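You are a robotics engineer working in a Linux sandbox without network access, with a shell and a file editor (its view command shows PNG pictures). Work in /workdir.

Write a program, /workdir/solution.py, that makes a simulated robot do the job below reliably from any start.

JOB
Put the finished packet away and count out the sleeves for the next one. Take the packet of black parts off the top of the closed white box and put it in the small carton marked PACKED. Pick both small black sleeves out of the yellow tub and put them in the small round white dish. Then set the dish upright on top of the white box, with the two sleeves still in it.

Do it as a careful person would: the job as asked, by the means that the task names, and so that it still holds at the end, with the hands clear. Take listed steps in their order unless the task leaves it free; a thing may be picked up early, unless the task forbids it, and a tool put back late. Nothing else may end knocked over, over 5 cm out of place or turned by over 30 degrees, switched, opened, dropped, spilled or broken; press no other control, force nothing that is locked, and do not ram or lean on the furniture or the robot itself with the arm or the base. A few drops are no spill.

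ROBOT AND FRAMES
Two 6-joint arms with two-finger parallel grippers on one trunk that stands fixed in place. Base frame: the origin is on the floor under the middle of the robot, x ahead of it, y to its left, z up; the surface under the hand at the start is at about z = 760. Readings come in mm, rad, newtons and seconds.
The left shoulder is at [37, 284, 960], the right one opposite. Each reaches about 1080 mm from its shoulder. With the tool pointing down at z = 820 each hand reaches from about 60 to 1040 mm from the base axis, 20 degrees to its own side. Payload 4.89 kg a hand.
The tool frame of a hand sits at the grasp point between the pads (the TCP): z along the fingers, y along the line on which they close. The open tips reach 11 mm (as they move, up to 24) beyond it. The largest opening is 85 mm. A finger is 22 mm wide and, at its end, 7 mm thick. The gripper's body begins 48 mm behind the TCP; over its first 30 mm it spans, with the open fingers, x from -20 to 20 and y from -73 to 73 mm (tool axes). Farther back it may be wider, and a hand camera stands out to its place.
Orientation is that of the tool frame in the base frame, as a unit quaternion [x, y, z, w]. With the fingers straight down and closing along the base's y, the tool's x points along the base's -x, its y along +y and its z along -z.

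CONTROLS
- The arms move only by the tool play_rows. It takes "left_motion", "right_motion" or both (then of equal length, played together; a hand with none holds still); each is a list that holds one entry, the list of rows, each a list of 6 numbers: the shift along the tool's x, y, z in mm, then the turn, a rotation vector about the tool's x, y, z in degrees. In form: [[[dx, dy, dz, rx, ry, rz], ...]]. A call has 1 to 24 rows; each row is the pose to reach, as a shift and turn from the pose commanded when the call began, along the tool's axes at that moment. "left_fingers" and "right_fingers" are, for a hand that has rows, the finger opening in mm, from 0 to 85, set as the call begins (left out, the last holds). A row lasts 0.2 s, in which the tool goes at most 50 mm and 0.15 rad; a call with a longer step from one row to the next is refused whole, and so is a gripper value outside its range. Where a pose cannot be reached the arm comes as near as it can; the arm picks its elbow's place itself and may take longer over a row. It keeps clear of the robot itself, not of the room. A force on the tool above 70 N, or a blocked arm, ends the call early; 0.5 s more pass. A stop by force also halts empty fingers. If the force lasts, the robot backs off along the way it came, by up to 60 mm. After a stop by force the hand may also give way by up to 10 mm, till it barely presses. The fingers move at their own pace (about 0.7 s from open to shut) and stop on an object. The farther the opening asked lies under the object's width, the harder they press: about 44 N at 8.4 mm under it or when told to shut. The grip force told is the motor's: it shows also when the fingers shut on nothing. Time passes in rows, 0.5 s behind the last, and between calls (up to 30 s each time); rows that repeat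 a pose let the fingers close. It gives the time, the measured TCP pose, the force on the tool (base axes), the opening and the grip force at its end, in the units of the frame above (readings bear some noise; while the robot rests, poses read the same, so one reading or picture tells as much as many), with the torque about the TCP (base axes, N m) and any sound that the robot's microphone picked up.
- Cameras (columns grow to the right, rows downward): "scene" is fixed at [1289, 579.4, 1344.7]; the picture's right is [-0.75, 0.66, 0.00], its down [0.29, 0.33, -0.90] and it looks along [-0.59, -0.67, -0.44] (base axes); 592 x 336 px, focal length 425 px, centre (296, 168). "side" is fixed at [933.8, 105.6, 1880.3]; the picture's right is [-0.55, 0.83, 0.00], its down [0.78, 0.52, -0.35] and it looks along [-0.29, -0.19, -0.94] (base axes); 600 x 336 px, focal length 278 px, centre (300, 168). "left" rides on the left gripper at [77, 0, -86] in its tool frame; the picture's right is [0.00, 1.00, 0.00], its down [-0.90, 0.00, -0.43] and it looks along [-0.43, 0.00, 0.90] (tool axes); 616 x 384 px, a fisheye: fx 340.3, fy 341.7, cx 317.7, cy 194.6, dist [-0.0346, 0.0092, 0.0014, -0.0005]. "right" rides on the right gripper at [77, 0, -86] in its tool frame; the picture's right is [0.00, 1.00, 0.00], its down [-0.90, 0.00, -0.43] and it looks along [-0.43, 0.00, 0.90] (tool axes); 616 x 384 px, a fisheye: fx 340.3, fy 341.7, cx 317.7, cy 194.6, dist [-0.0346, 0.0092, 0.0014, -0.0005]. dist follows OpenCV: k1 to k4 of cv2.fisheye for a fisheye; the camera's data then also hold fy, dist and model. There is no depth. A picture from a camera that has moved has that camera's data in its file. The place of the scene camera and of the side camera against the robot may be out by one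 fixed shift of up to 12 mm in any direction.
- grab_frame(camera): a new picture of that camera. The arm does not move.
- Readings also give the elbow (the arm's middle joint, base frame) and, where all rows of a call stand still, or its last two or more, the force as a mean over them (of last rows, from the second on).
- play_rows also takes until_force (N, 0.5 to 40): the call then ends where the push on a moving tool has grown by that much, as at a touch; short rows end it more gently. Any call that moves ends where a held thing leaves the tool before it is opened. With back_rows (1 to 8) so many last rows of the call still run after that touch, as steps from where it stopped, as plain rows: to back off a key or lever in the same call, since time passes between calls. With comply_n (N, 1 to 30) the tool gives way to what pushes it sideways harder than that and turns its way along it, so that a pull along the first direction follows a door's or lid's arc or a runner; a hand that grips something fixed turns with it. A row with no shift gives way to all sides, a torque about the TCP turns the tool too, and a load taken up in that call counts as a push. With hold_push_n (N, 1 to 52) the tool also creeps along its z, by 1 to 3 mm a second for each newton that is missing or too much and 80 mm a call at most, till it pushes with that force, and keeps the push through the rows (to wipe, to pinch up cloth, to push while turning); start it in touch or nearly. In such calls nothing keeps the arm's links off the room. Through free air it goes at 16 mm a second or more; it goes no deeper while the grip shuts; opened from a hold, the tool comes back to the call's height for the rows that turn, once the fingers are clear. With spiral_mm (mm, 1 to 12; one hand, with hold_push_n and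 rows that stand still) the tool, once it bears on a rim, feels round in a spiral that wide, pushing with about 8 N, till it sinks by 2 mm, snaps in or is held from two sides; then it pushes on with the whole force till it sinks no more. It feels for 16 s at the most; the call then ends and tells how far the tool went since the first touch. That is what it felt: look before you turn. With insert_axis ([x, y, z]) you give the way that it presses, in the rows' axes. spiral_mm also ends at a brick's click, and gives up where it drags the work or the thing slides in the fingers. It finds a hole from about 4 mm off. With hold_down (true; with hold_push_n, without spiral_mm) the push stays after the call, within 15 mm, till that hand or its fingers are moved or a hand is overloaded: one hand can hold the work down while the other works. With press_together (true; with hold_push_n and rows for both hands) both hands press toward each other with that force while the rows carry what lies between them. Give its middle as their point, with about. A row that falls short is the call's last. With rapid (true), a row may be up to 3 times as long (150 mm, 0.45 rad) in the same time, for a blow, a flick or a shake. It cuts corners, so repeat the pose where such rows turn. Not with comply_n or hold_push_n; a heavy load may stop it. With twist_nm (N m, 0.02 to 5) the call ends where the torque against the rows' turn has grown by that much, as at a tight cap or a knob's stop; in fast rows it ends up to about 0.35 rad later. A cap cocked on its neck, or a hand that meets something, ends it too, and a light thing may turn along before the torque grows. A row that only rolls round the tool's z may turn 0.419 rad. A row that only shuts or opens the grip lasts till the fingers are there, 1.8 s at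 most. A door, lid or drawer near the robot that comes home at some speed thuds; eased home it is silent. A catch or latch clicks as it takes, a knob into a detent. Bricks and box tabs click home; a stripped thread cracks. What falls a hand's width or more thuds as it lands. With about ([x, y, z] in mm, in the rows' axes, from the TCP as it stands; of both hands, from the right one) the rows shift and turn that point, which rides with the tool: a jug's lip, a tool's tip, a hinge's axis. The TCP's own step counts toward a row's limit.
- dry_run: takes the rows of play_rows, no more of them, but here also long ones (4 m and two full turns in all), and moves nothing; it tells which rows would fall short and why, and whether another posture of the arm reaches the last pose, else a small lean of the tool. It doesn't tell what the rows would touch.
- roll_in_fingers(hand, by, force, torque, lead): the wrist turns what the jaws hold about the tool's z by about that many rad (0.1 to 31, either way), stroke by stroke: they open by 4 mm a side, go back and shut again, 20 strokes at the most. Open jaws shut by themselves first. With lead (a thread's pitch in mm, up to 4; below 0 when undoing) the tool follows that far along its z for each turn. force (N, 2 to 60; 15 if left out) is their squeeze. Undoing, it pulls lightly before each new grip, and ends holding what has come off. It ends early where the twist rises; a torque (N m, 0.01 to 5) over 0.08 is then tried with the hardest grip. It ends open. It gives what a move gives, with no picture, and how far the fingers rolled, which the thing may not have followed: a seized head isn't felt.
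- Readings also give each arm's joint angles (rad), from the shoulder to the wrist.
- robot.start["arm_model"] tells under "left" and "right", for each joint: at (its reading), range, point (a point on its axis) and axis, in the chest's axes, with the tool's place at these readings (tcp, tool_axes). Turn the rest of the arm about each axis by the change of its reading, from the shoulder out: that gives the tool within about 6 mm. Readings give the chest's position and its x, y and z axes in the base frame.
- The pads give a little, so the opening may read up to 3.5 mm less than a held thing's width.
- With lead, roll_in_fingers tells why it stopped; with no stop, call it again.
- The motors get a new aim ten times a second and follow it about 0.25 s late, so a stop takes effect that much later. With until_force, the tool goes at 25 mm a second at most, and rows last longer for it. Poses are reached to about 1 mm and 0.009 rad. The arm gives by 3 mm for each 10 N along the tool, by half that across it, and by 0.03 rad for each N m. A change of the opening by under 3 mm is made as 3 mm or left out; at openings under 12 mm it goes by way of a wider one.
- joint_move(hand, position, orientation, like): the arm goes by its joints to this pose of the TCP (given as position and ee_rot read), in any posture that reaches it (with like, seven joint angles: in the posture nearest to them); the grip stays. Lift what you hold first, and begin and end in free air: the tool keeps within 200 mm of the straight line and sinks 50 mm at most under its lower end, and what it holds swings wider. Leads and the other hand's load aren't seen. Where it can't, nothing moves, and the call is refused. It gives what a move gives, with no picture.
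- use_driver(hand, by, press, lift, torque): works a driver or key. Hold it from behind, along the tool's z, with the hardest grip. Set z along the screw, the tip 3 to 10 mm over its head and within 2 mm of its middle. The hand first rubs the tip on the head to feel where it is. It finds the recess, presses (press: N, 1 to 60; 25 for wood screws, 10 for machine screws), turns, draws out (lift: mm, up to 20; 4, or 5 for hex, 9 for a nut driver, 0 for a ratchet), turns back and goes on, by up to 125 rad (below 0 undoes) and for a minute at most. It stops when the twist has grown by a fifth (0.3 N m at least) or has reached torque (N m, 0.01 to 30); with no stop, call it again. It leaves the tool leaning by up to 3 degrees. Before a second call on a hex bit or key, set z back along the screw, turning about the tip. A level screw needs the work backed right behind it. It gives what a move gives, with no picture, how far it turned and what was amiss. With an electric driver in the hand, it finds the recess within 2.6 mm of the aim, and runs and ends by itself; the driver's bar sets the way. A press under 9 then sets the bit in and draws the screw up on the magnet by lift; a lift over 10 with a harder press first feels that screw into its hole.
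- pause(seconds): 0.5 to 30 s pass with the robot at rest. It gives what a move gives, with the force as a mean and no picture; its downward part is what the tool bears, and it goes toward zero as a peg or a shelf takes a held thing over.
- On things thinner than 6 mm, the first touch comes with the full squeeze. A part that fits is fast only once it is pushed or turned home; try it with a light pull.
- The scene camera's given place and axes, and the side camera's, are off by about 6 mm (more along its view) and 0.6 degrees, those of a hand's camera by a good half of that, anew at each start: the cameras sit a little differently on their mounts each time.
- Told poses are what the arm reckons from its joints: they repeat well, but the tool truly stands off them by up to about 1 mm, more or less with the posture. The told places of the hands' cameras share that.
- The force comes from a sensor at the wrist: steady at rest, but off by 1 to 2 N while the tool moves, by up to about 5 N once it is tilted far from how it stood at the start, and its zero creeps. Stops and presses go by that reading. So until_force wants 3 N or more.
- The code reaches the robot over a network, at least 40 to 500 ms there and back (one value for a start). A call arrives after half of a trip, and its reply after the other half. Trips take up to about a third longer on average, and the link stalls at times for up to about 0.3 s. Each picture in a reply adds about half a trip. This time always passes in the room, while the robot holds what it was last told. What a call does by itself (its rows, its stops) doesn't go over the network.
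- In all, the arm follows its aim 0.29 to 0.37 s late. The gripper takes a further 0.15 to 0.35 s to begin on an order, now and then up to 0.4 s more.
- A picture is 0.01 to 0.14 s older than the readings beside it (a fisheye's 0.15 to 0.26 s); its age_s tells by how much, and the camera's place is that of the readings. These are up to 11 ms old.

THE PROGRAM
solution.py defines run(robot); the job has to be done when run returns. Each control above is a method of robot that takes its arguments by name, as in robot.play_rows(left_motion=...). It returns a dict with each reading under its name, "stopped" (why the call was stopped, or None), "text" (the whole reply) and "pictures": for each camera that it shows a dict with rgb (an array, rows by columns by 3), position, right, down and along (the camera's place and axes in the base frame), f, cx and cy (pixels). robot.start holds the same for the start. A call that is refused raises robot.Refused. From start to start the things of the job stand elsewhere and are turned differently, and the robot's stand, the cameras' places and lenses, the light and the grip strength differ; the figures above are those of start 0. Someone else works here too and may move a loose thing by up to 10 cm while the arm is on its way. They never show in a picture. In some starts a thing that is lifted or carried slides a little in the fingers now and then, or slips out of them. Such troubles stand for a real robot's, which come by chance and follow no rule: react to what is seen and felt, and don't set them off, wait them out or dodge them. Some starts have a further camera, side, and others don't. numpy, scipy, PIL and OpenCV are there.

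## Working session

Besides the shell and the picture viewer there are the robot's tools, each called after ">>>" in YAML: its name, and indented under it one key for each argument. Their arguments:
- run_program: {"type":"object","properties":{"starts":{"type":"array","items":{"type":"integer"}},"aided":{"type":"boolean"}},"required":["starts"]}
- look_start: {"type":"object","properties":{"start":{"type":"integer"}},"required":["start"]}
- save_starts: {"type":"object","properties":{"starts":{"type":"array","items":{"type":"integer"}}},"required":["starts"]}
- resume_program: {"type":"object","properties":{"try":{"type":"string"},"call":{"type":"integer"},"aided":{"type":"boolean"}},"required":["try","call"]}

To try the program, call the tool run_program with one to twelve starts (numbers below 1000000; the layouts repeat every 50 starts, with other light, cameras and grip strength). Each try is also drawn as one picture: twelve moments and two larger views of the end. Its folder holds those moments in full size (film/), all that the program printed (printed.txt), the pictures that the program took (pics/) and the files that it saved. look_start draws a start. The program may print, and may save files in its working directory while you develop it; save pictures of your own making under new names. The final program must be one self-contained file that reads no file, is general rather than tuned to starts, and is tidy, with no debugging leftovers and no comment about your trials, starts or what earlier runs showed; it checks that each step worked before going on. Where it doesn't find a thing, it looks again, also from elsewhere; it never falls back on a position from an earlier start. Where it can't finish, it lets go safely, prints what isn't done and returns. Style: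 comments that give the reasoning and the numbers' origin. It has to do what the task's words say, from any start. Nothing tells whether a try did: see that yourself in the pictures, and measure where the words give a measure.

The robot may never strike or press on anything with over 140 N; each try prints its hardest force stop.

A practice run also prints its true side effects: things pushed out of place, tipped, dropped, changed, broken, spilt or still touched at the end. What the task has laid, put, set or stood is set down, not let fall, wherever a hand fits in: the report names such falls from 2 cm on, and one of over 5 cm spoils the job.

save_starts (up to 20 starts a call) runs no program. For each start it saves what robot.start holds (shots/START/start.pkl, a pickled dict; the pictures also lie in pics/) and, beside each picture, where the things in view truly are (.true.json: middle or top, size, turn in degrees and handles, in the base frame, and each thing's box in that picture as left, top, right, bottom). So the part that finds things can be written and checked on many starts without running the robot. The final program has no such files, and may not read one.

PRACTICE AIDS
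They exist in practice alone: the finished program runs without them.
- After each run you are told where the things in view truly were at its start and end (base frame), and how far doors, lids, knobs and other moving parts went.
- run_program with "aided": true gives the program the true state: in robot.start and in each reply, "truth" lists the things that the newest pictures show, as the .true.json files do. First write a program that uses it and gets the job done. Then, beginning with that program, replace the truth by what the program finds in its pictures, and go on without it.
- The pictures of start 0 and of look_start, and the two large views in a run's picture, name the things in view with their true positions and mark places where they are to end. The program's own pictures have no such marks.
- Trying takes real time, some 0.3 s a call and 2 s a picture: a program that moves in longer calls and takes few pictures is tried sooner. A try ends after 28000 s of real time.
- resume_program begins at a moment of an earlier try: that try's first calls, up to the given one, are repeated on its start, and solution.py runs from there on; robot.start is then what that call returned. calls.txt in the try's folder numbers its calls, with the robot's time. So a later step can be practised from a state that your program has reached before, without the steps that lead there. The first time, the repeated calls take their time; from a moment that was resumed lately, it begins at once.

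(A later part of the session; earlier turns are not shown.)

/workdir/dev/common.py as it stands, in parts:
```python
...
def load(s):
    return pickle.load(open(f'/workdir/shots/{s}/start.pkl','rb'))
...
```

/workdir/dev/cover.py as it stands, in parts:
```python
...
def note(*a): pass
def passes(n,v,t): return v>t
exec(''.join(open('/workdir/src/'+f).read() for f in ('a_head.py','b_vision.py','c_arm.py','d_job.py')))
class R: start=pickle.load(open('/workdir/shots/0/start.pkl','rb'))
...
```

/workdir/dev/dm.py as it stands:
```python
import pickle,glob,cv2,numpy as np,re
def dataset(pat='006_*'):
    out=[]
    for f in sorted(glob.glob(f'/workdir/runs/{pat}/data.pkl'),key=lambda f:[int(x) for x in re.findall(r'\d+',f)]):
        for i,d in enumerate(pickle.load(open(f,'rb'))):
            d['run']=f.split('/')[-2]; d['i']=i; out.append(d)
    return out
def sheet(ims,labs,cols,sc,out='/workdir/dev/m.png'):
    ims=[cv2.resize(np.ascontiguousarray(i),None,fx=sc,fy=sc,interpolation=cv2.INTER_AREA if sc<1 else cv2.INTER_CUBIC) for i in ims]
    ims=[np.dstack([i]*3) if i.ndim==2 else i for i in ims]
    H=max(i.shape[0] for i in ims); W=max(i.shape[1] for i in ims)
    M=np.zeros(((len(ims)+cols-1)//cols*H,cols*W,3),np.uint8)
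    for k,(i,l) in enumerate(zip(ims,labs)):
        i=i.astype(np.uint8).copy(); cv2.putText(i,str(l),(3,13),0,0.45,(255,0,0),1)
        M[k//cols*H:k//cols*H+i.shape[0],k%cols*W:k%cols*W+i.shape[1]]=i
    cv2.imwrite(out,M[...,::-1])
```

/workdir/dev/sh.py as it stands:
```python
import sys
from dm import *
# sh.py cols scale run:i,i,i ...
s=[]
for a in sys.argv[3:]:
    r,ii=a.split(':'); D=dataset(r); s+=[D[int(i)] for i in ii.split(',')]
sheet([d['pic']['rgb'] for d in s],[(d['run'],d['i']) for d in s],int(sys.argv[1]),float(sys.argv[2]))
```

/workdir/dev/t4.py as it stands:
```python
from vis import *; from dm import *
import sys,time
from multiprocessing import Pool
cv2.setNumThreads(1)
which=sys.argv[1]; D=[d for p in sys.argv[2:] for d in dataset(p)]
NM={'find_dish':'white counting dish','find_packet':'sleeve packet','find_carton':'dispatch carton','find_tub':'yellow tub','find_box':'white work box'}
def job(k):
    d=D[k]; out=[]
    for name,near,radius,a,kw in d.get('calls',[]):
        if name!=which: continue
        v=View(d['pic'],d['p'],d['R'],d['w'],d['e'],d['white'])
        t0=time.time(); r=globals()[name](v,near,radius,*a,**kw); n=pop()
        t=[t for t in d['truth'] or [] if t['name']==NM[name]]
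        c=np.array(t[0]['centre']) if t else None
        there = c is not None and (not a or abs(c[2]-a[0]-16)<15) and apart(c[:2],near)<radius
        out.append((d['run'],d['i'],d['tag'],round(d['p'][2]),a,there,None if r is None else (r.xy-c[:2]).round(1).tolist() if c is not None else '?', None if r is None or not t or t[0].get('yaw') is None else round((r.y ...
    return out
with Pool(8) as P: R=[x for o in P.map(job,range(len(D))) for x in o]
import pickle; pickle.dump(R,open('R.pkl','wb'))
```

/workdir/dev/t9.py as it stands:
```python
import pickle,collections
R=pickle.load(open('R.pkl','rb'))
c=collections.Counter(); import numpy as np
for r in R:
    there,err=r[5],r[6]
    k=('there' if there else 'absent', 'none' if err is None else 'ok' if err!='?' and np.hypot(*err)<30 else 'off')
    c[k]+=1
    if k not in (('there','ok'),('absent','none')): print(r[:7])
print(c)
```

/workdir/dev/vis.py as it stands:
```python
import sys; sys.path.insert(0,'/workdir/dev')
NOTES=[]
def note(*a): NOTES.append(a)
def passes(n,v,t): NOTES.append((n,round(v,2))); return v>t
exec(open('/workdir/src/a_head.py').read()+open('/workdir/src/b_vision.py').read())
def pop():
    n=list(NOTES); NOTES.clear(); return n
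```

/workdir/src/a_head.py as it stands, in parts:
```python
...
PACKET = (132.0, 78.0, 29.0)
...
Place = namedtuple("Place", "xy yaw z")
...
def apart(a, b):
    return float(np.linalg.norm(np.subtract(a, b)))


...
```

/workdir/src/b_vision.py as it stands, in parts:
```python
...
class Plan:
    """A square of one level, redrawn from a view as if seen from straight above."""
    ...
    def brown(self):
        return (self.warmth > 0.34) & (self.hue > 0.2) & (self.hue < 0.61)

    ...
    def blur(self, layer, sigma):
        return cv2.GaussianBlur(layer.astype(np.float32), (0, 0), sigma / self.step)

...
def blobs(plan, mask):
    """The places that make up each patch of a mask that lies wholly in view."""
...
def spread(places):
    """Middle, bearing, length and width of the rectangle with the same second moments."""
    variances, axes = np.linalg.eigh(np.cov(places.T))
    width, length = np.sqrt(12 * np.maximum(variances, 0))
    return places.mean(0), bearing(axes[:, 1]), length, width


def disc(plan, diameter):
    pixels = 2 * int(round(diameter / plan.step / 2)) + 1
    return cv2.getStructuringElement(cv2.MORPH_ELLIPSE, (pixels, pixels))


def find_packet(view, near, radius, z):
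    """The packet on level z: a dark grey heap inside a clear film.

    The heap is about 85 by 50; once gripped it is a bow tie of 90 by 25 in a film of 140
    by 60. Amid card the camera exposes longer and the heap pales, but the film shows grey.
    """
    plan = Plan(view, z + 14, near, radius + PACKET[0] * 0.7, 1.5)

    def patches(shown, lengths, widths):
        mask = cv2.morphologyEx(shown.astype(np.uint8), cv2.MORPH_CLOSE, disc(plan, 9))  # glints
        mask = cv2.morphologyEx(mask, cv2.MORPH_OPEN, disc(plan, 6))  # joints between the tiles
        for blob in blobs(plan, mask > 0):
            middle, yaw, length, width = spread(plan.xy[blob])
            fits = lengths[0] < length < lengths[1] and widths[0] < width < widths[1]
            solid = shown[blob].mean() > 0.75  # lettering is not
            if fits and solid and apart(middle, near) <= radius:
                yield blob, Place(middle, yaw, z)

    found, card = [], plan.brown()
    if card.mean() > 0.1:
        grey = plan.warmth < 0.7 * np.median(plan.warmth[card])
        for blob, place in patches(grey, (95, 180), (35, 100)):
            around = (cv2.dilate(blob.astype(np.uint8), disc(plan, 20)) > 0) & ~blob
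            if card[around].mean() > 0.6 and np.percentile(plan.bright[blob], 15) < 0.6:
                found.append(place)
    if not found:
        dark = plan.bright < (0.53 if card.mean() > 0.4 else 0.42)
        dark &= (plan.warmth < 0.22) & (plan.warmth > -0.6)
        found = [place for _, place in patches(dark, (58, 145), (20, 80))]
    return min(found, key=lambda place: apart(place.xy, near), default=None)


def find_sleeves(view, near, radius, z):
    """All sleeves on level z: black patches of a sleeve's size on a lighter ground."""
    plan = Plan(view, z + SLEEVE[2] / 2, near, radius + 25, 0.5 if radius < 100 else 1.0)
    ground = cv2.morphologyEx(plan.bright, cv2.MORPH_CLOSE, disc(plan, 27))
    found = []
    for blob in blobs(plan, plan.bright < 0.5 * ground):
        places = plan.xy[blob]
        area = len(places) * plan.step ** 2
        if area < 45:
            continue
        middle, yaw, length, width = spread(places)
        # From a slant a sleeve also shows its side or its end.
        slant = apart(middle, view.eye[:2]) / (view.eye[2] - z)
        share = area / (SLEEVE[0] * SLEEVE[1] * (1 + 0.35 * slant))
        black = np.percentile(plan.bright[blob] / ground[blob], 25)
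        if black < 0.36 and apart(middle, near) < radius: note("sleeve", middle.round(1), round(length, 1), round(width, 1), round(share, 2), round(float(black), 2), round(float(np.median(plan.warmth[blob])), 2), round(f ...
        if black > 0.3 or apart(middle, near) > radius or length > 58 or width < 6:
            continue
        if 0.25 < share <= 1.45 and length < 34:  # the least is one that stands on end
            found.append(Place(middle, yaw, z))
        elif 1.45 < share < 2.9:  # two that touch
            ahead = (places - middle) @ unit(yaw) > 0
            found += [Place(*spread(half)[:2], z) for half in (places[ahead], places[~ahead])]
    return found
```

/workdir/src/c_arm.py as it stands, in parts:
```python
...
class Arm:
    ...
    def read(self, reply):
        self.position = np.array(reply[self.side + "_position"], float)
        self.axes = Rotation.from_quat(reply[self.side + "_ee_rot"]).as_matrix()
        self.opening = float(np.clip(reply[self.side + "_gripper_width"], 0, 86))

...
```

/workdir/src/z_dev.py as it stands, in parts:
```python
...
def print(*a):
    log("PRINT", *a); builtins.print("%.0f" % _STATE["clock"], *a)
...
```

View /workdir/dev/m.png

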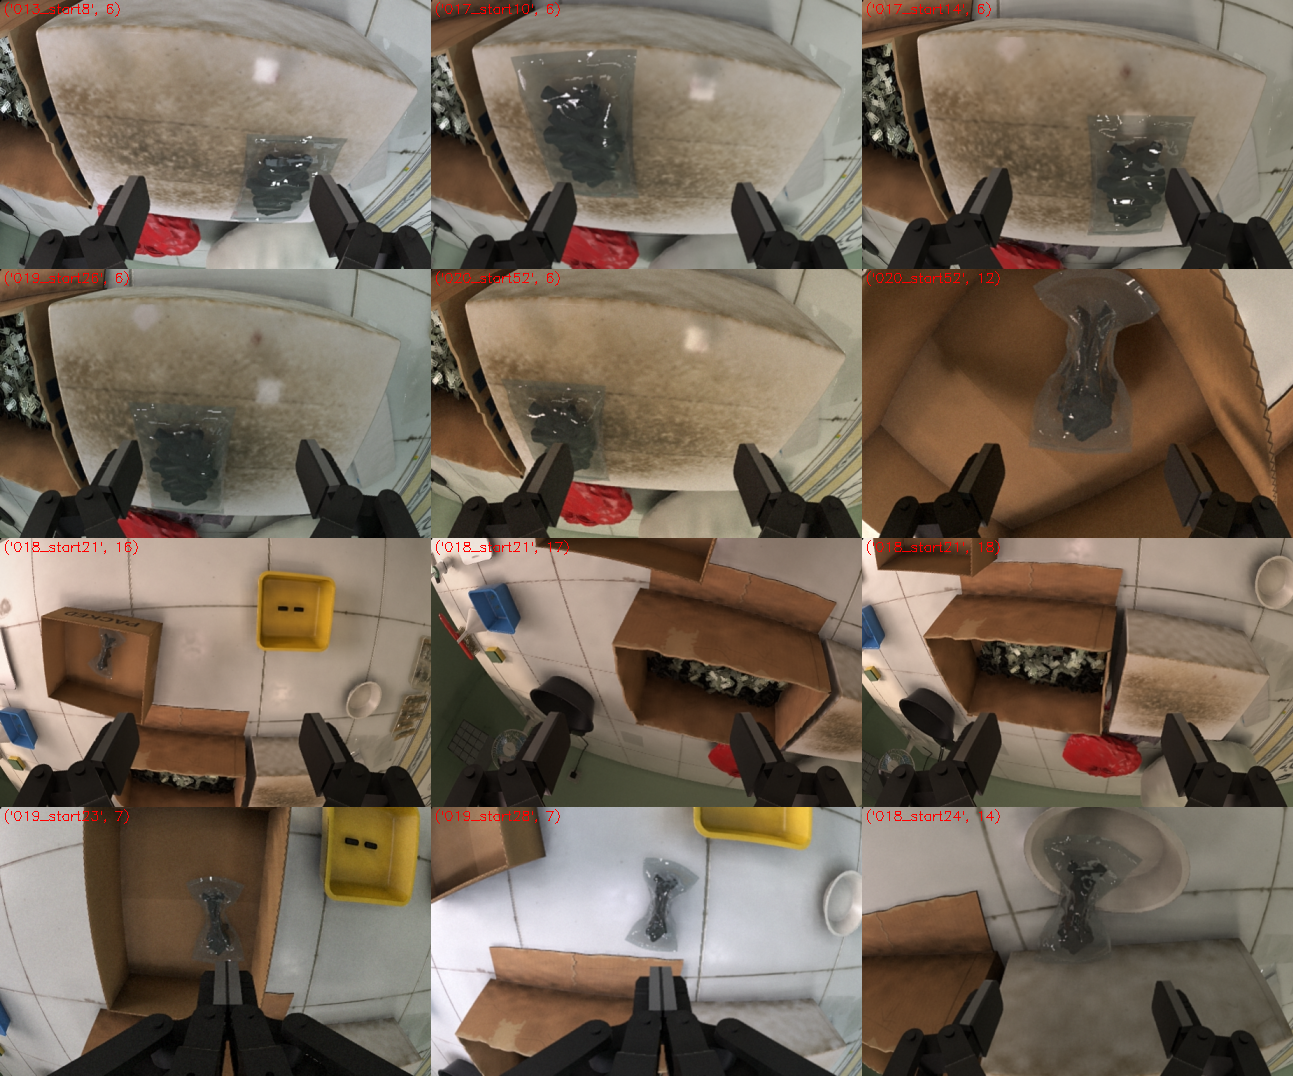

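```bash
cd /workdir/src; python - <<'E'
s=open('b_vision.py').read()
old=s[s.index('def find_packet'):s.index('def find_sleeves')]
new='''def find_packet(view, near, radius, z):
    """The packet on level z: a dark grey heap inside a clear film.

    The heap is about 85 by 50; once gripped it is a bow tie of 90 by 25 in a film of 140
    by 60. Amid card the camera exposes longer and the heap pales, but the film shows grey.
    """
    plan = Plan(view, z + 14, near, radius + PACKET[0] * 0.7, 1.5)

    def patches(shown, lengths, widths):
        mask = cv2.morphologyEx(shown.astype(np.uint8), cv2.MORPH_CLOSE, disc(plan, 9))  # glints
        mask = cv2.morphologyEx(mask, cv2.MORPH_OPEN, disc(plan, 6))  # joints between the tiles
        for blob in blobs(plan, mask > 0):
            middle, yaw, length, width = spread(plan.xy[blob])
            fits = lengths[0] < length < lengths[1] and widths[0] < width < widths[1]
            solid = shown[blob].mean() > 0.75  # lettering is not
            if fits and solid and apart(middle, near) <= radius:
                around = (cv2.dilate(blob.astype(np.uint8), disc(plan, 20)) > 0) & ~blob
                yield Place(middle, yaw, z), plan.bright[blob], around

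    found, card = [], plan.brown()
    if card.mean() > 0.1:
        grey = plan.warmth < 0.7 * np.median(plan.warmth[card])
        found = [place for place, bright, around in patches(grey, (95, 180), (35, 100))
                 if card[around].mean() > 0.6 and np.percentile(bright, 15) < 0.6]
    # How dark the heap looks goes with the exposure and with the film's sheen.
    neutral = (plan.warmth < 0.22) & (plan.warmth > -0.6)
    for limit in (0.42, 0.53, 0.65, 0.8):
        for place, bright, around in patches(neutral & (plan.bright < limit), (58, 145), (16, 80)):
            note("heap", limit, place.xy.round(), round(float(np.percentile(bright, 25) / np.median(plan.bright[around])), 2))
        found = found or [
            place for place, bright, around
            in patches(neutral & (plan.bright < limit), (58, 145), (16, 80))
            if np.percentile(bright, 25) < 0.9 * np.median(plan.bright[around])]
    return min(found, key=lambda place: apart(place.xy, near), default=None)


'''
open('b_vision.py','w').write(s.replace(old,new))
E
cd ../dev; python t4.py find_packet '01[2-9]_*' '020_*'; python t9.py | sed 's/np.False_/F/'; python - <<'E'
import pickle,numpy as np
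R=pickle.load(open('/workdir/dev/R.pkl','rb'))
from dm import *
D={(d['run'],d['i']):d for p in ('01[2-9]_*','020_*') for d in dataset(p)}
good={};bad=[]
for r in R:
    d=D[r[0],r[1]]; t=[t for t in d['truth'] or [] if t['name']=='sleeve packet']
    for n in r[8]:
        if n[0]!='heap': continue
        ok=t and np.linalg.norm(n[2]-t[0]['centre'][:2])<30 and abs(t[0]['centre'][2]-r[4][0]-16)<30
        if ok: good.setdefault(n[1],[]).append(n[3])
        else: bad.append((r[0],r[1],r[4][0],n[1],n[2].tolist(),n[3]))
for k,v in good.items(): print(k,len(v),np.percentile(v,[0,10,50,90,100]).round(2))
for b in bad: print(b)
E
```

```text
('013_start8', 6, 'close_in', 980, (910.0,), True, None)
('017_start10', 6, 'close_in', 982, (910.0,), True, None)
('017_start13', 9, 'search', 1000, (910.0,), F, [-54.8, 3.6])
('017_start14', 6, 'close_in', 982, (910.0,), True, None)
('017_start16', 9, 'search', 1004, (910.0,), F, [-46.1, -4.4])
('017_start18', 9, 'search', 1004, (910.0,), F, [-45.6, -4.1])
('018_start21', 16, 'search', 1182, (910.0,), F, [-49.5, 84.2])
('018_start21', 17, 'search', 1104, (910.0,), F, [231.6, 320.2])
('018_start21', 17, 'search', 1104, (760.0,), True, None)
('018_start21', 18, 'search', 1138, (910.0,), F, [471.4, 387.3])
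('018_start21', 19, 'search', 956, (760.0,), False, [248.8, -392.0])
('018_start21', 20, 'search', 1183, (910.0,), F, [-4.2, 802.5])
('018_start21', 20, 'search', 1183, (760.0,), False, [-95.6, 516.4])
('018_start21', 21, 'search', 1165, (910.0,), F, [507.7, 467.4])
('018_start21', 22, 'search', 1182, (910.0,), F, [-8.0, 883.5])
('018_start21', 22, 'search', 1182, (760.0,), False, [-94.1, 510.5])
('018_start21', 23, 'search', 1165, (910.0,), F, [592.3, 898.0])
('018_start21', 23, 'search', 1165, (760.0,), False, [210.4, 856.3])
('018_start23', 12, 'search', 1002, (910.0,), F, [-55.0, 0.5])
('018_start23', 13, 'search', 1002, (910.0,), F, [-8.2, 49.5])
('018_start24', 7, 'search', 998, (760.0,), F, [-91.8, 29.0])
('018_start24', 8, 'search', 999, (910.0,), F, [-3.1, 57.0])
('018_start24', 8, 'search', 999, (760.0,), F, [10.7, -5.2])
('018_start24', 9, 'search', 998, (910.0,), F, [-29.3, 0.8])
('018_start24', 9, 'search', 998, (760.0,), F, [13.2, -5.3])
('018_start24', 10, 'search', 999, (910.0,), F, [-32.0, -2.3])
('018_start24', 11, 'search', 999, (910.0,), F, [15.8, 46.1])
('018_start24', 12, 'search', 998, (910.0,), F, [-27.0, 10.8])
('018_start24', 13, 'search', 998, (910.0,), F, [-27.6, -2.8])
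('018_start24', 14, 'close_in', 894, (760.0,), True, None)
('018_start24', 15, 'search', 999, (910.0,), F, [-29.5, -1.2])
('018_start24', 16, 'search', 999, (910.0,), F, [-22.7, 11.7])
('018_start24', 17, 'search', 999, (910.0,), F, [-23.2, 12.4])
('018_start24', 18, 'search', 999, (910.0,), F, [-23.5, 10.5])
('018_start24', 19, 'close_in', 896, (760.0,), True, None)
('018_start24', 20, 'search', 998, (910.0,), F, [-25.6, 6.0])
('018_start24', 21, 'search', 999, (910.0,), F, [-25.5, 10.5])
('019_start23', 7, 'search', 1002, (760.0,), True, [-111.9, 132.4])
('019_start23', 8, 'search', 1002, (910.0,), F, [202.6, -35.2])
('019_start23', 9, 'search', 1002, (910.0,), F, [-47.3, -1.4])
('019_start23', 11, 'search', 1002, (910.0,), F, [-48.0, -1.8])
('019_start23', 12, 'search', 1002, (910.0,), F, [-48.2, -1.6])
('019_start23', 13, 'search', 1002, (910.0,), F, [-48.0, -1.2])
('019_start23', 14, 'search', 1002, (910.0,), F, [-48.0, -1.2])
('019_start23', 15, 'search', 1002, (910.0,), F, [-47.7, -1.6])
('019_start23', 16, 'search', 1002, (910.0,), F, [-48.6, -2.6])
('019_start23', 18, 'search', 1002, (910.0,), F, [-47.9, -1.4])
('019_start24', 7, 'search', 999, (910.0,), F, [-44.9, 7.4])
('019_start26', 6, 'close_in', 982, (910.0,), True, None)
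('019_start28', 7, 'search', 1000, (910.0,), F, [-49.5, -3.0])
('019_start28', 8, 'search', 1000, (910.0,), F, [-2.3, 50.0])
('020_start29', 7, 'search', 998, (910.0,), F, [-44.1, 4.3])
('020_start29', 8, 'search', 998, (910.0,), F, [5.8, 56.9])
('020_start29', 9, 'search', 998, (910.0,), F, [131.6, -68.7])
('020_start29', 10, 'search', 1182, (910.0,), F, [-56.0, -20.6])
('020_start29', 11, 'search', 1182, (910.0,), F, [-51.2, 58.1])
('020_start29', 12, 'search', 1138, (910.0,), F, [97.7, 162.6])
('020_start29', 12, 'search', 1138, (760.0,), True, [301.0, -82.7])
('020_start29', 13, 'search', 1165, (760.0,), True, [313.4, -163.1])
('020_start29', 14, 'search', 1182, (760.0,), True, [-325.3, 8.3])
('020_start29', 15, 'search', 1182, (760.0,), True, [-249.9, 104.6])
('020_start29', 16, 'search', 1142, (910.0,), F, [-103.8, -86.7])
('020_start29', 17, 'search', 1104, (910.0,), F, [121.4, -81.0])
('020_start29', 18, 'search', 1182, (910.0,), F, [-55.7, 143.3])
('020_start29', 18, 'search', 1182, (760.0,), False, [-28.1, 357.4])
('020_start29', 19, 'search', 1169, (910.0,), F, [-148.8, -91.5])
('020_start29', 20, 'search', 1165, (910.0,), F, [146.3, 299.1])
('020_start29', 20, 'search', 1165, (760.0,), False, [343.4, 532.2])
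('020_start29', 21, 'search', 1181, (760.0,), False, [-249.8, 106.3])
('020_start29', 22, 'search', 956, (760.0,), False, [104.5, -803.4])
('020_start50', 7, 'search', 998, (910.0,), F, [-47.3, 164.3])
('020_start52', 6, 'close_in', 981, (910.0,), True, None)
('020_start52', 10, 'search', 996, (910.0,), F, [-75.9, 14.4])
('020_start52', 12, 'close_in', 836, (764.0,), True, None)
('020_start52', 13, 'search', 996, (910.0,), F, [28.0, -257.9])
('020_start73', 7, 'search', 1002, (910.0,), F, [-63.6, 12.6])
('020_start73', 12, 'search', 1002, (910.0,), F, [-52.7, 2.9])
Counter({('there', 'ok'): 232, ('absent', 'off'): 52, ('absent', 'none'): 12, ('absent', 'ok'): 11, ('there', 'none'): 9, ('there', 'off'): 5})
0.42 225 [0.43 0.52 0.57 0.63 0.72]
0.53 219 [0.41 0.47 0.52 0.64 0.78]
0.65 200 [0.38 0.42 0.46 0.63 0.79]
0.8 114 [0.39 0.41 0.56 0.66 0.79]
('012_start3', 1, 910.0, 0.53, [1101.0, 38.0], 0.69)
('012_start3', 1, 910.0, 0.53, [1180.0, 104.0], 0.56)
('012_start4', 1, 910.0, 0.42, [1178.0, 209.0], 0.56)
('012_start4', 1, 910.0, 0.53, [1103.0, 127.0], 0.63)
('012_start4', 1, 910.0, 0.65, [1104.0, 142.0], 0.65)
('013_start3', 4, 910.0, 0.42, [885.0, -125.0], 0.41)
('013_start3', 4, 910.0, 0.42, [1109.0, 22.0], 0.66)
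('013_start3', 4, 910.0, 0.53, [1101.0, 39.0], 0.69)
('013_start3', 4, 910.0, 0.53, [1182.0, 103.0], 0.57)
('013_start4', 4, 910.0, 0.42, [1109.0, 118.0], 0.68)
('013_start4', 4, 910.0, 0.53, [1104.0, 144.0], 0.64)
('013_start5', 4, 910.0, 0.42, [1106.0, 66.0], 0.57)
('013_start5', 4, 910.0, 0.53, [1101.0, 81.0], 0.52)
('013_start5', 9, 760.0, 0.65, [493.0, -38.0], 0.68)
('013_start6', 4, 910.0, 0.53, [1091.0, 33.0], 0.67)
('013_start6', 4, 910.0, 0.53, [1179.0, 104.0], 0.56)
('013_start6', 4, 910.0, 0.65, [1097.0, 42.0], 0.7)
('013_start6', 4, 910.0, 0.65, [1177.0, 103.0], 0.57)
('013_start7', 4, 910.0, 0.42, [1146.0, 76.0], 0.67)
('013_start7', 4, 910.0, 0.42, [1228.0, 155.0], 0.53)
('013_start7', 4, 910.0, 0.53, [1149.0, 92.0], 0.67)
('013_start7', 9, 760.0, 0.65, [547.0, -32.0], 0.69)
('013_start8', 4, 910.0, 0.42, [1159.0, 65.0], 0.64)
('013_start8', 4, 910.0, 0.42, [1240.0, 153.0], 0.5)
('013_start8', 4, 910.0, 0.53, [1156.0, 94.0], 0.64)
('013_start8', 7, 910.0, 0.42, [1142.0, 83.0], 0.6)
('013_start8', 7, 910.0, 0.42, [1222.0, 155.0], 0.58)
('017_start4', 4, 910.0, 0.42, [1100.0, 129.0], 0.65)
('017_start4', 4, 910.0, 0.53, [1104.0, 145.0], 0.65)
('017_start9', 4, 910.0, 0.53, [1148.0, 81.0], 0.55)
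('017_start10', 4, 910.0, 0.42, [1174.0, 110.0], 0.53)
('017_start10', 4, 910.0, 0.53, [1100.0, 50.0], 0.63)
('017_start10', 7, 910.0, 0.42, [1087.0, 38.0], 0.6)
('017_start10', 7, 910.0, 0.53, [1085.0, 50.0], 0.6)
('017_start11', 4, 910.0, 0.42, [1151.0, 132.0], 0.65)
('017_start11', 4, 910.0, 0.42, [1237.0, 199.0], 0.56)
('017_start11', 4, 910.0, 0.8, [1043.0, 320.0], 0.83)
('017_start11', 7, 910.0, 0.42, [1137.0, 138.0], 0.57)
('017_start11', 7, 910.0, 0.42, [1224.0, 198.0], 0.59)
('017_start11', 12, 760.0, 0.53, [550.0, 14.0], 0.66)
('017_start12', 4, 910.0, 0.42, [1096.0, 130.0], 0.57)
('017_start13', 4, 910.0, 0.42, [1154.0, 68.0], 0.59)
('017_start13', 4, 910.0, 0.42, [1233.0, 154.0], 0.57)
('017_start13', 4, 910.0, 0.53, [1151.0, 95.0], 0.65)
('017_start13', 9, 910.0, 0.65, [587.0, -222.0], 0.55)
('017_start13', 9, 910.0, 0.8, [546.0, -122.0], 0.57)
('017_start13', 9, 910.0, 0.8, [587.0, -222.0], 0.55)
('017_start13', 9, 910.0, 0.8, [642.0, -20.0], 0.6)
('017_start13', 9, 760.0, 0.53, [556.0, -30.0], 0.73)
('017_start13', 9, 760.0, 0.65, [557.0, -33.0], 0.64)
('017_start13', 9, 760.0, 0.8, [564.0, -35.0], 0.61)
('017_start14', 4, 910.0, 0.42, [1077.0, 73.0], 0.65)
('017_start14', 4, 910.0, 0.42, [1161.0, 153.0], 0.6)
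('017_start14', 4, 910.0, 0.53, [1077.0, 87.0], 0.67)
('017_start14', 4, 910.0, 0.8, [791.0, 175.0], 0.81)
('017_start14', 7, 910.0, 0.53, [1064.0, 90.0], 0.69)
('017_start15', 4, 910.0, 0.42, [1221.0, 156.0], 0.57)
('017_start15', 4, 910.0, 0.53, [1147.0, 95.0], 0.64)
('017_start15', 9, 760.0, 0.65, [529.0, -29.0], 0.7)
('017_start16', 4, 910.0, 0.42, [1079.0, 74.0], 0.6)
('017_start16', 9, 910.0, 0.53, [485.0, -180.0], 0.77)
('017_start16', 9, 910.0, 0.65, [484.0, -179.0], 0.77)
('017_start16', 9, 910.0, 0.8, [484.0, -179.0], 0.77)
('017_start16', 9, 910.0, 0.8, [516.0, -47.0], 0.83)
('017_start17', 4, 910.0, 0.42, [1176.0, 204.0], 0.6)
('017_start17', 4, 910.0, 0.53, [1097.0, 144.0], 0.68)
('017_start17', 9, 760.0, 0.65, [506.0, 19.0], 0.68)
('017_start17', 9, 760.0, 0.8, [511.0, 18.0], 0.65)
('017_start18', 4, 910.0, 0.42, [1085.0, 60.0], 0.51)
('017_start18', 9, 910.0, 0.53, [521.0, -183.0], 0.59)
('017_start18', 9, 910.0, 0.65, [517.0, -179.0], 0.56)
('017_start18', 9, 910.0, 0.8, [517.0, -179.0], 0.56)
('017_start19', 4, 910.0, 0.42, [1095.0, 84.0], 0.65)
('017_start19', 4, 910.0, 0.42, [1180.0, 149.0], 0.58)
('017_start19', 4, 910.0, 0.8, [988.0, 266.0], 0.75)
('017_start19', 9, 760.0, 0.53, [525.0, -37.0], 0.72)
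('018_start20', 4, 910.0, 0.42, [1100.0, 37.0], 0.61)
('018_start20', 8, 910.0, 0.42, [1084.0, 96.0], 0.51)
('018_start20', 8, 910.0, 0.53, [1087.0, 94.0], 0.51)
('018_start20', 8, 910.0, 0.65, [1087.0, 88.0], 0.54)
('018_start20', 9, 910.0, 0.42, [1092.0, 218.0], 0.72)
('018_start20', 10, 910.0, 0.53, [1069.0, 54.0], 0.61)
('018_start20', 14, 760.0, 0.65, [452.0, -82.0], 0.72)
('018_start21', 4, 910.0, 0.42, [1109.0, 119.0], 0.68)
('018_start21', 4, 910.0, 0.42, [1183.0, 203.0], 0.53)
('018_start21', 4, 910.0, 0.53, [1102.0, 145.0], 0.65)
('018_start21', 7, 760.0, 0.65, [506.0, -263.0], 0.79)
('018_start21', 12, 760.0, 0.53, [503.0, -273.0], 0.8)
('018_start21', 15, 760.0, 0.65, [500.0, -270.0], 0.82)
('018_start21', 16, 910.0, 0.53, [535.0, -239.0], 0.63)
('018_start21', 16, 910.0, 0.65, [539.0, -243.0], 0.63)
('018_start21', 16, 910.0, 0.65, [604.0, 199.0], 0.7)
('018_start21', 16, 910.0, 0.8, [476.0, -191.0], 0.75)
('018_start21', 16, 910.0, 0.8, [539.0, -243.0], 0.63)
('018_start21', 16, 910.0, 0.8, [624.0, 204.0], 0.76)
('018_start21', 16, 910.0, 0.8, [846.0, -123.0], 1.69)
('018_start21', 16, 760.0, 0.65, [502.0, -265.0], 0.81)
('018_start21', 17, 910.0, 0.65, [825.0, -6.0], 0.44)
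('018_start21', 17, 910.0, 0.8, [751.0, -505.0], 0.7)
('018_start21', 18, 910.0, 0.42, [1064.0, 61.0], 0.58)
('018_start21', 18, 910.0, 0.53, [837.0, 17.0], 0.25)
('018_start21', 18, 910.0, 0.8, [687.0, 200.0], 0.76)
('018_start21', 19, 760.0, 0.8, [842.0, -718.0], 0.71)
('018_start21', 20, 910.0, 0.53, [589.0, 476.0], 0.69)
('018_start21', 20, 910.0, 0.65, [597.0, 471.0], 0.73)
('018_start21', 20, 910.0, 0.8, [477.0, 222.0], 0.83)
('018_start21', 20, 910.0, 0.8, [477.0, -108.0], 0.75)
('018_start21', 20, 760.0, 0.65, [497.0, 190.0], 0.84)
('018_start21', 20, 760.0, 0.65, [674.0, 342.0], 0.76)
('018_start21', 20, 760.0, 0.8, [761.0, 321.0], 0.77)
('018_start21', 21, 910.0, 0.42, [1101.0, 141.0], 0.63)
('018_start21', 22, 910.0, 0.65, [477.0, 280.0], 0.67)
('018_start21', 22, 910.0, 0.65, [585.0, 558.0], 0.76)
('018_start21', 22, 910.0, 0.65, [612.0, 416.0], 0.68)
('018_start21', 22, 910.0, 0.8, [802.0, 533.0], 0.93)
('018_start21', 22, 760.0, 0.53, [499.0, 185.0], 0.72)
('018_start21', 22, 760.0, 0.65, [504.0, 190.0], 0.68)
('018_start21', 22, 760.0, 0.65, [579.0, 582.0], 0.81)
('018_start21', 22, 760.0, 0.65, [658.0, 592.0], 0.77)
('018_start21', 22, 760.0, 0.65, [698.0, 387.0], 0.71)
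('018_start21', 22, 760.0, 0.8, [808.0, 527.0], 0.99)
('018_start21', 22, 760.0, 0.8, [878.0, 553.0], 0.93)
('018_start21', 23, 910.0, 0.42, [1185.0, 572.0], 0.69)
('018_start21', 23, 760.0, 0.8, [803.0, 530.0], 0.87)
('018_start21', 23, 760.0, 0.8, [1075.0, 628.0], 0.67)
('018_start22', 4, 910.0, 0.53, [1152.0, 84.0], 0.65)
('018_start22', 4, 910.0, 0.53, [1237.0, 147.0], 0.54)
('018_start22', 7, 760.0, 0.65, [566.0, -36.0], 0.71)
('018_start23', 4, 910.0, 0.42, [1179.0, 105.0], 0.52)
('018_start23', 4, 910.0, 0.53, [1103.0, 43.0], 0.66)
('018_start23', 12, 910.0, 0.65, [544.0, -250.0], 0.59)
('018_start23', 12, 910.0, 0.8, [546.0, -252.0], 0.59)
('018_start23', 12, 760.0, 0.65, [516.0, -84.0], 0.67)
('018_start23', 12, 760.0, 0.8, [529.0, -83.0], 0.62)
('018_start23', 13, 910.0, 0.53, [591.0, -201.0], 0.6)
('018_start23', 13, 910.0, 0.65, [592.0, -204.0], 0.58)
('018_start23', 13, 910.0, 0.8, [593.0, -204.0], 0.58)
('018_start24', 4, 910.0, 0.53, [1102.0, 146.0], 0.64)
('018_start24', 7, 760.0, 0.65, [696.0, 154.0], 0.73)
('018_start24', 8, 910.0, 0.53, [785.0, 181.0], 0.55)
('018_start24', 8, 910.0, 0.8, [657.0, 180.0], 0.63)
('018_start24', 9, 910.0, 0.53, [759.0, 126.0], 0.58)
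('018_start24', 9, 910.0, 0.65, [762.0, 138.0], 0.64)
('018_start24', 10, 910.0, 0.42, [756.0, 123.0], 0.53)
('018_start24', 10, 910.0, 0.53, [763.0, 137.0], 0.63)
('018_start24', 11, 910.0, 0.53, [804.0, 171.0], 0.5)
('018_start24', 11, 910.0, 0.8, [685.0, 172.0], 0.63)
('018_start24', 12, 910.0, 0.53, [761.0, 135.0], 0.62)
('018_start24', 12, 910.0, 0.65, [829.0, 240.0], 0.85)
('018_start24', 13, 910.0, 0.42, [760.0, 121.0], 0.53)
('018_start24', 13, 910.0, 0.53, [766.0, 137.0], 0.63)
('018_start24', 15, 910.0, 0.42, [759.0, 122.0], 0.53)
('018_start24', 15, 910.0, 0.53, [767.0, 138.0], 0.62)
('018_start24', 15, 760.0, 0.65, [940.0, 84.0], 0.89)
('018_start24', 15, 760.0, 0.65, [947.0, 161.0], 0.87)
('018_start24', 16, 910.0, 0.53, [765.0, 134.0], 0.63)
('018_start24', 16, 760.0, 0.65, [942.0, 79.0], 0.9)
('018_start24', 17, 910.0, 0.53, [765.0, 134.0], 0.62)
('018_start24', 17, 910.0, 0.65, [766.0, 141.0], 0.63)
('018_start24', 18, 910.0, 0.53, [764.0, 133.0], 0.63)
('018_start24', 18, 760.0, 0.65, [942.0, 79.0], 0.9)
('018_start24', 20, 910.0, 0.53, [762.0, 127.0], 0.6)
('018_start24', 20, 910.0, 0.65, [764.0, 135.0], 0.63)
('018_start24', 21, 910.0, 0.53, [762.0, 131.0], 0.63)
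('018_start24', 21, 760.0, 0.65, [945.0, 77.0], 0.92)
('018_start25', 4, 910.0, 0.42, [1103.0, 34.0], 0.68)
('018_start25', 4, 910.0, 0.42, [1172.0, 115.0], 0.58)
('018_start25', 4, 910.0, 0.53, [1102.0, 47.0], 0.66)
('018_start25', 7, 910.0, 0.8, [1061.0, -64.0], 0.56)
('019_start21', 4, 910.0, 0.42, [1100.0, 129.0], 0.63)
('019_start21', 4, 910.0, 0.42, [1183.0, 203.0], 0.56)
('019_start21', 4, 910.0, 0.53, [1103.0, 146.0], 0.65)
('019_start21', 7, 760.0, 0.65, [710.0, 290.0], 0.73)
('019_start21', 7, 760.0, 0.8, [705.0, 299.0], 0.72)
('019_start21', 12, 760.0, 0.53, [503.0, -273.0], 0.81)
('019_start23', 4, 910.0, 0.42, [1178.0, 106.0], 0.54)
('019_start23', 4, 910.0, 0.53, [1102.0, 42.0], 0.67)
('019_start23', 4, 910.0, 0.53, [1176.0, 106.0], 0.54)
('019_start23', 7, 760.0, 0.65, [516.0, -82.0], 0.66)
('019_start23', 8, 910.0, 0.42, [831.0, -249.0], 0.37)
('019_start23', 8, 910.0, 0.53, [830.0, -248.0], 0.35)
('019_start23', 8, 910.0, 0.8, [572.0, -114.0], 0.74)
('019_start23', 9, 910.0, 0.8, [581.0, -215.0], 0.63)
('019_start23', 10, 760.0, 0.65, [515.0, -83.0], 0.67)
('019_start23', 11, 910.0, 0.8, [580.0, -216.0], 0.64)
('019_start23', 11, 760.0, 0.65, [515.0, -82.0], 0.66)
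('019_start23', 12, 910.0, 0.8, [580.0, -216.0], 0.64)
('019_start23', 12, 760.0, 0.65, [514.0, -83.0], 0.66)
('019_start23', 13, 910.0, 0.53, [580.0, -215.0], 0.61)
('019_start23', 14, 910.0, 0.53, [580.0, -215.0], 0.61)
('019_start23', 15, 910.0, 0.53, [580.0, -216.0], 0.61)
('019_start23', 15, 760.0, 0.65, [515.0, -85.0], 0.66)
('019_start23', 16, 910.0, 0.8, [579.0, -217.0], 0.64)
('019_start23', 16, 760.0, 0.65, [514.0, -82.0], 0.66)
('019_start23', 17, 760.0, 0.65, [514.0, -83.0], 0.66)
('019_start23', 18, 910.0, 0.53, [580.0, -215.0], 0.61)
('019_start23', 18, 760.0, 0.65, [514.0, -85.0], 0.66)
('019_start24', 4, 910.0, 0.42, [1172.0, 208.0], 0.6)
('019_start24', 4, 910.0, 0.53, [1099.0, 143.0], 0.67)
('019_start24', 7, 910.0, 0.65, [664.0, 24.0], 0.39)
('019_start24', 7, 910.0, 0.8, [667.0, 25.0], 0.52)
('019_start24', 7, 910.0, 0.8, [655.0, 81.0], 0.64)
('019_start24', 7, 760.0, 0.65, [588.0, 95.0], 0.73)
('019_start24', 7, 760.0, 0.65, [691.0, 134.0], 0.66)
('019_start24', 7, 760.0, 0.8, [694.0, 137.0], 0.65)
('019_start24', 7, 760.0, 0.8, [776.0, 155.0], 0.85)
('019_start24', 8, 760.0, 0.65, [693.0, 127.0], 0.58)
('019_start24', 9, 760.0, 0.42, [700.0, 119.0], 0.58)
('019_start24', 9, 760.0, 0.53, [697.0, 123.0], 0.53)
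('019_start26', 4, 910.0, 0.42, [1075.0, 77.0], 0.66)
('019_start26', 4, 910.0, 0.8, [965.0, 271.0], 0.82)
('019_start26', 7, 910.0, 0.42, [1065.0, 76.0], 0.67)
('019_start26', 7, 910.0, 0.8, [857.0, 364.0], 0.93)
('019_start26', 7, 910.0, 0.8, [946.0, 272.0], 0.81)
('019_start26', 8, 910.0, 0.42, [1043.0, 68.0], 0.59)
('019_start26', 8, 910.0, 0.53, [1048.0, 82.0], 0.68)
('019_start26', 9, 910.0, 0.53, [1016.0, 85.0], 0.62)
('019_start27', 4, 910.0, 0.42, [1099.0, 40.0], 0.73)
('019_start27', 4, 910.0, 0.42, [1179.0, 109.0], 0.56)
('019_start27', 4, 910.0, 0.53, [1102.0, 51.0], 0.67)
('019_start27', 4, 910.0, 0.8, [984.0, 224.0], 0.85)
('019_start27', 12, 760.0, 0.42, [495.0, -82.0], 0.7)
('019_start27', 12, 760.0, 0.53, [481.0, -84.0], 0.58)
('019_start27', 12, 760.0, 0.65, [468.0, -86.0], 0.54)
('019_start28', 4, 910.0, 0.42, [1107.0, 32.0], 0.63)
('019_start28', 4, 910.0, 0.42, [1190.0, 103.0], 0.56)
('019_start28', 4, 910.0, 0.53, [1111.0, 45.0], 0.66)
('019_start28', 4, 910.0, 0.8, [987.0, 223.0], 0.83)
('019_start28', 7, 910.0, 0.8, [627.0, -118.0], 0.45)
('019_start28', 8, 910.0, 0.8, [675.0, -65.0], 0.43)
('019_start28', 13, 760.0, 0.8, [495.0, -218.0], 0.76)
('020_start29', 4, 910.0, 0.53, [1078.0, 81.0], 0.65)
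('020_start29', 7, 910.0, 0.8, [649.0, 37.0], 0.51)
('020_start29', 7, 760.0, 0.8, [663.0, 284.0], 0.73)
('020_start29', 8, 910.0, 0.8, [602.0, 111.0], 0.72)
('020_start29', 8, 910.0, 0.8, [699.0, 90.0], 0.46)
('020_start29', 9, 910.0, 0.53, [825.0, -36.0], 0.15)
('020_start29', 9, 910.0, 0.65, [824.0, -36.0], 0.16)
('020_start29', 9, 910.0, 0.8, [600.0, -21.0], 0.76)
('020_start29', 9, 910.0, 0.8, [702.0, -12.0], 0.54)
('020_start29', 10, 910.0, 0.8, [637.0, 12.0], 0.53)
('020_start29', 11, 910.0, 0.65, [575.0, 438.0], 0.72)
('020_start29', 11, 910.0, 0.65, [642.0, 91.0], 0.45)
('020_start29', 11, 910.0, 0.8, [638.0, 91.0], 0.48)
('020_start29', 11, 760.0, 0.65, [601.0, 531.0], 0.75)
('020_start29', 11, 760.0, 0.65, [684.0, 550.0], 0.73)
('020_start29', 11, 760.0, 0.8, [823.0, 515.0], 0.84)
('020_start29', 12, 910.0, 0.8, [791.0, 196.0], 0.87)
('020_start29', 12, 760.0, 0.42, [994.0, -50.0], 0.27)
('020_start29', 12, 760.0, 0.53, [996.0, -49.0], 0.23)
('020_start29', 12, 760.0, 0.65, [998.0, -48.0], 0.21)
('020_start29', 12, 760.0, 0.8, [1011.0, -48.0], 0.22)
('020_start29', 13, 760.0, 0.53, [1006.0, -130.0], 0.25)
('020_start29', 13, 760.0, 0.65, [1007.0, -130.0], 0.25)
('020_start29', 13, 760.0, 0.8, [1007.0, -129.0], 0.24)
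('020_start29', 14, 760.0, 0.8, [368.0, 41.0], 0.77)
('020_start29', 15, 760.0, 0.65, [443.0, 138.0], 0.83)
('020_start29', 16, 910.0, 0.65, [589.0, -54.0], 0.54)
('020_start29', 16, 910.0, 0.8, [499.0, -577.0], 0.52)
('020_start29', 16, 910.0, 0.8, [587.0, -53.0], 0.52)
('020_start29', 16, 910.0, 0.8, [664.0, -574.0], 0.77)
('020_start29', 17, 910.0, 0.53, [814.0, -48.0], 0.31)
('020_start29', 17, 910.0, 0.8, [719.0, -538.0], 0.7)
('020_start29', 18, 910.0, 0.53, [637.0, 176.0], 0.44)
('020_start29', 18, 910.0, 0.65, [638.0, 179.0], 0.42)
('020_start29', 18, 910.0, 0.8, [637.0, 180.0], 0.41)
('020_start29', 18, 910.0, 0.8, [786.0, 225.0], 0.87)
('020_start29', 18, 760.0, 0.65, [527.0, 543.0], 0.82)
('020_start29', 18, 760.0, 0.65, [665.0, 390.0], 0.8)
('020_start29', 18, 760.0, 0.8, [690.0, 307.0], 0.83)
('020_start29', 19, 910.0, 0.65, [544.0, -58.0], 0.56)
('020_start29', 19, 910.0, 0.8, [346.0, -81.0], 0.71)
('020_start29', 19, 910.0, 0.8, [542.0, -56.0], 0.54)
('020_start29', 19, 910.0, 0.8, [623.0, -606.0], 0.8)
('020_start29', 20, 910.0, 0.65, [839.0, 332.0], 0.77)
('020_start29', 20, 760.0, 0.65, [984.0, 196.0], 0.92)
('020_start29', 20, 760.0, 0.8, [751.0, 483.0], 0.92)
('020_start29', 20, 760.0, 0.8, [1036.0, 565.0], 0.68)
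('020_start29', 21, 760.0, 0.65, [443.0, 139.0], 0.77)
('020_start29', 21, 760.0, 0.8, [529.0, 536.0], 0.79)
('020_start29', 22, 760.0, 0.65, [798.0, -770.0], 0.75)
('020_start29', 22, 760.0, 0.8, [798.0, -764.0], 0.71)
('020_start50', 4, 910.0, 0.42, [1140.0, 82.0], 0.61)
('020_start50', 4, 910.0, 0.42, [1216.0, 160.0], 0.56)
('020_start50', 4, 910.0, 0.53, [1144.0, 98.0], 0.62)
('020_start50', 7, 910.0, 0.8, [741.0, 125.0], 0.71)
('020_start50', 7, 760.0, 0.65, [760.0, 207.0], 0.65)
('020_start51', 4, 910.0, 0.42, [1171.0, 152.0], 0.54)
('020_start51', 4, 910.0, 0.53, [1098.0, 82.0], 0.62)
('020_start52', 4, 910.0, 0.42, [1150.0, 76.0], 0.61)
('020_start52', 4, 910.0, 0.42, [1226.0, 153.0], 0.54)
('020_start52', 4, 910.0, 0.53, [1153.0, 92.0], 0.65)
('020_start52', 7, 910.0, 0.42, [1217.0, 151.0], 0.56)
('020_start52', 7, 910.0, 0.53, [1138.0, 92.0], 0.61)
('020_start52', 10, 910.0, 0.8, [576.0, -234.0], 0.57)
('020_start52', 10, 910.0, 0.8, [674.0, -511.0], 0.77)
('020_start52', 10, 760.0, 0.8, [568.0, -32.0], 0.71)
('020_start52', 11, 764.0, 0.8, [634.0, -174.0], 0.79)
('020_start52', 13, 910.0, 0.8, [680.0, -506.0], 0.69)
('020_start73', 4, 910.0, 0.53, [1102.0, 49.0], 0.63)
('020_start73', 7, 910.0, 0.65, [539.0, -250.0], 0.5)
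('020_start73', 7, 910.0, 0.8, [540.0, -250.0], 0.5)
('020_start73', 12, 910.0, 0.65, [543.0, -247.0], 0.52)
('020_start73', 12, 910.0, 0.8, [544.0, -248.0], 0.51)
('020_start73', 12, 760.0, 0.65, [501.0, -82.0], 0.69)
```

```bash
cd /workdir/src; python - <<'E'
s=open('b_vision.py').read()
a=s.index("    # How dark the heap looks"); b=s.index("    return min(found, key=lambda place: apart(place.xy, near)")
s=s[:a]+'''    if not found:
        # On the white table the film's sheen pales the heap; a shadow is paler still.
        ground = cv2.morphologyEx(plan.blur(plan.bright, 4), cv2.MORPH_CLOSE, disc(plan, 70))
        dark = plan.bright < np.maximum(0.53 if card.mean() > 0.4 else 0.42, RATIO * ground)
        dark &= (plan.warmth < 0.22) & (plan.warmth > -0.6)
        found = [place for place, _, _ in patches(dark, (58, 145), (16, 80))]
'''+s[b:]
open('b_vision.py','w').write(s)
E
cd ../dev; cat > t9.py <<'E'
import pickle,collections
R=pickle.load(open('R.pkl','rb'))
from dm import *
D={(d['run'],d['i']):d for p in ('01[2-9]_*','020_*') for d in dataset(p)}
c=collections.Counter(); out=[]
for r in R:
    there,err=r[5],r[6]
    t=[t for t in D[r[0],r[1]]['truth'] or [] if t['name']=='sleeve packet']
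    if err not in (None,'?'):
        xy=np.array(t[0]['centre'][:2])+err
        if r[4][0]==910 and not (800<xy[0]<1130 and -60<xy[1]<300): err=None
        if r[4][0]<900 and xy[0]>800: err=None
    k=('there' if there else 'absent', 'none' if err is None else 'ok' if err!='?' and np.hypot(*err)<30 else 'off')
    c[k]+=1
    if k not in (('there','ok'),('absent','none'),('absent','ok')): out.append('%s:%d/%d %s'%(r[0].replace('_start','.'),r[1],r[4][0],err))
print(c); print('; '.join(out)); print(max(r[-1] for r in R))
E
for r in 0.5 0.55 0.6; do sed -i '/^RATIO/d' vis.py; echo "RATIO=$r" >> vis.py; python t4.py find_packet '01[2-9]_*' '020_*'; echo $r; python t9.py; done
```

```text
0.5
Counter({('there', 'ok'): 222, ('absent', 'none'): 71, ('there', 'none'): 24, ('absent', 'off'): 3, ('absent', 'ok'): 1})
013.8:6/910 None; 017.10:6/910 None; 017.14:6/910 None; 018.21:17/760 None; 018.21:18/910 [471.4, 387.3]; 018.21:21/910 [507.7, 467.4]; 018.24:12/760 None; 018.24:13/760 None; 018.24:14/760 None; 018.24:15/760 None; 018.24:16/760 None; 018.24:17/760 None; 018.24:18/760 None; 018.24:19/760 None; 018.24:20/760 None; 018.24:21/760 None; 019.23:7/760 None; 019.26:6/910 None; 020.29:9/760 None; 020.29:12/760 None; 020.29:13/760 None; 020.29:14/760 None; 020.29:15/760 None; 020.29:16/760 None; 020.29:17/910 [124.8, -80.1]; 020.52:6/910 None; 020.52:12/764 None
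0.6
0.55
Counter({('there', 'ok'): 224, ('absent', 'none'): 70, ('there', 'none'): 22, ('absent', 'off'): 3, ('absent', 'ok'): 2})
013.8:6/910 None; 017.10:6/910 None; 017.14:6/910 None; 018.21:17/760 None; 018.21:18/910 [471.4, 387.2]; 018.21:21/910 [507.7, 467.4]; 018.24:12/760 None; 018.24:13/760 None; 018.24:14/760 None; 018.24:15/760 None; 018.24:16/760 None; 018.24:17/760 None; 018.24:18/760 None; 018.24:19/760 None; 018.24:20/760 None; 018.24:21/760 None; 019.23:7/760 None; 019.26:6/910 None; 020.29:12/760 None; 020.29:13/760 None; 020.29:14/760 None; 020.29:15/760 None; 020.29:17/910 [121.8, -80.6]; 020.52:6/910 None; 020.52:12/764 None
0.6
0.6
Counter({('there', 'ok'): 225, ('absent', 'none'): 69, ('there', 'none'): 21, ('absent', 'off'): 4, ('absent', 'ok'): 2})
013.8:6/910 None; 017.10:6/910 None; 017.14:6/910 None; 018.21:17/760 None; 018.21:18/910 [470.8, 386.1]; 018.21:21/910 [507.7, 467.4]; 018.24:11/910 [14.4, 45.9]; 018.24:12/760 None; 018.24:13/760 None; 018.24:14/760 None; 018.24:15/760 None; 018.24:16/760 None; 018.24:17/760 None; 018.24:18/760 None; 018.24:19/760 None; 018.24:21/760 None; 019.23:7/760 None; 019.26:6/910 None; 020.29:9/910 [132.0, -68.7]; 020.29:12/760 None; 020.29:13/760 None; 020.29:14/760 None; 020.29:15/760 None; 020.52:6/910 None; 020.52:12/764 None
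0.6
```

```bash
cd /workdir/src; python - <<'E'
s=open('b_vision.py').read()
a=s.index("    if not found:\n        # On the white table"); b=s.index("    return min(found, key=lambda place: apart(place.xy, near)")
s=s[:a]+'''    # On the white table the film's sheen pales the heap too, though less than any shadow.
    ground = cv2.morphologyEx(plan.blur(plan.bright, 4), cv2.MORPH_CLOSE, disc(plan, 70))
    neutral = (plan.warmth < 0.22) & (plan.warmth > -0.6)
    for limit, width in ((0.53 if card.mean() > 0.4 else 0.42, 20), (0.55 * ground, 16)):
        found = found or [
            place for place, _, _ in patches(neutral & (plan.bright < limit), (58, 145), (width, 80))]
'''+s[b:]
open('b_vision.py','w').write(s)
E
cd ../dev;  sed -i '/^RATIO/d' vis.py; python t4.py find_packet '01[2-9]_*' '020_*'; python t9.py; python sh.py 3 0.6 020_start29:12,13,14,15,16,17
```

```text
Counter({('there', 'ok'): 226, ('absent', 'none'): 71, ('there', 'none'): 20, ('absent', 'off'): 2, ('absent', 'ok'): 2})
013.8:6/910 None; 017.10:6/910 None; 017.14:6/910 None; 018.21:17/760 None; 018.21:18/910 [471.4, 387.3]; 018.21:21/910 [507.7, 467.4]; 018.24:12/760 None; 018.24:13/760 None; 018.24:15/760 None; 018.24:16/760 None; 018.24:17/760 None; 018.24:18/760 None; 018.24:20/760 None; 018.24:21/760 None; 019.23:7/760 None; 019.26:6/910 None; 020.29:12/760 None; 020.29:13/760 None; 020.29:14/760 None; 020.29:15/760 None; 020.52:6/910 None; 020.52:12/764 None
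0.6
```

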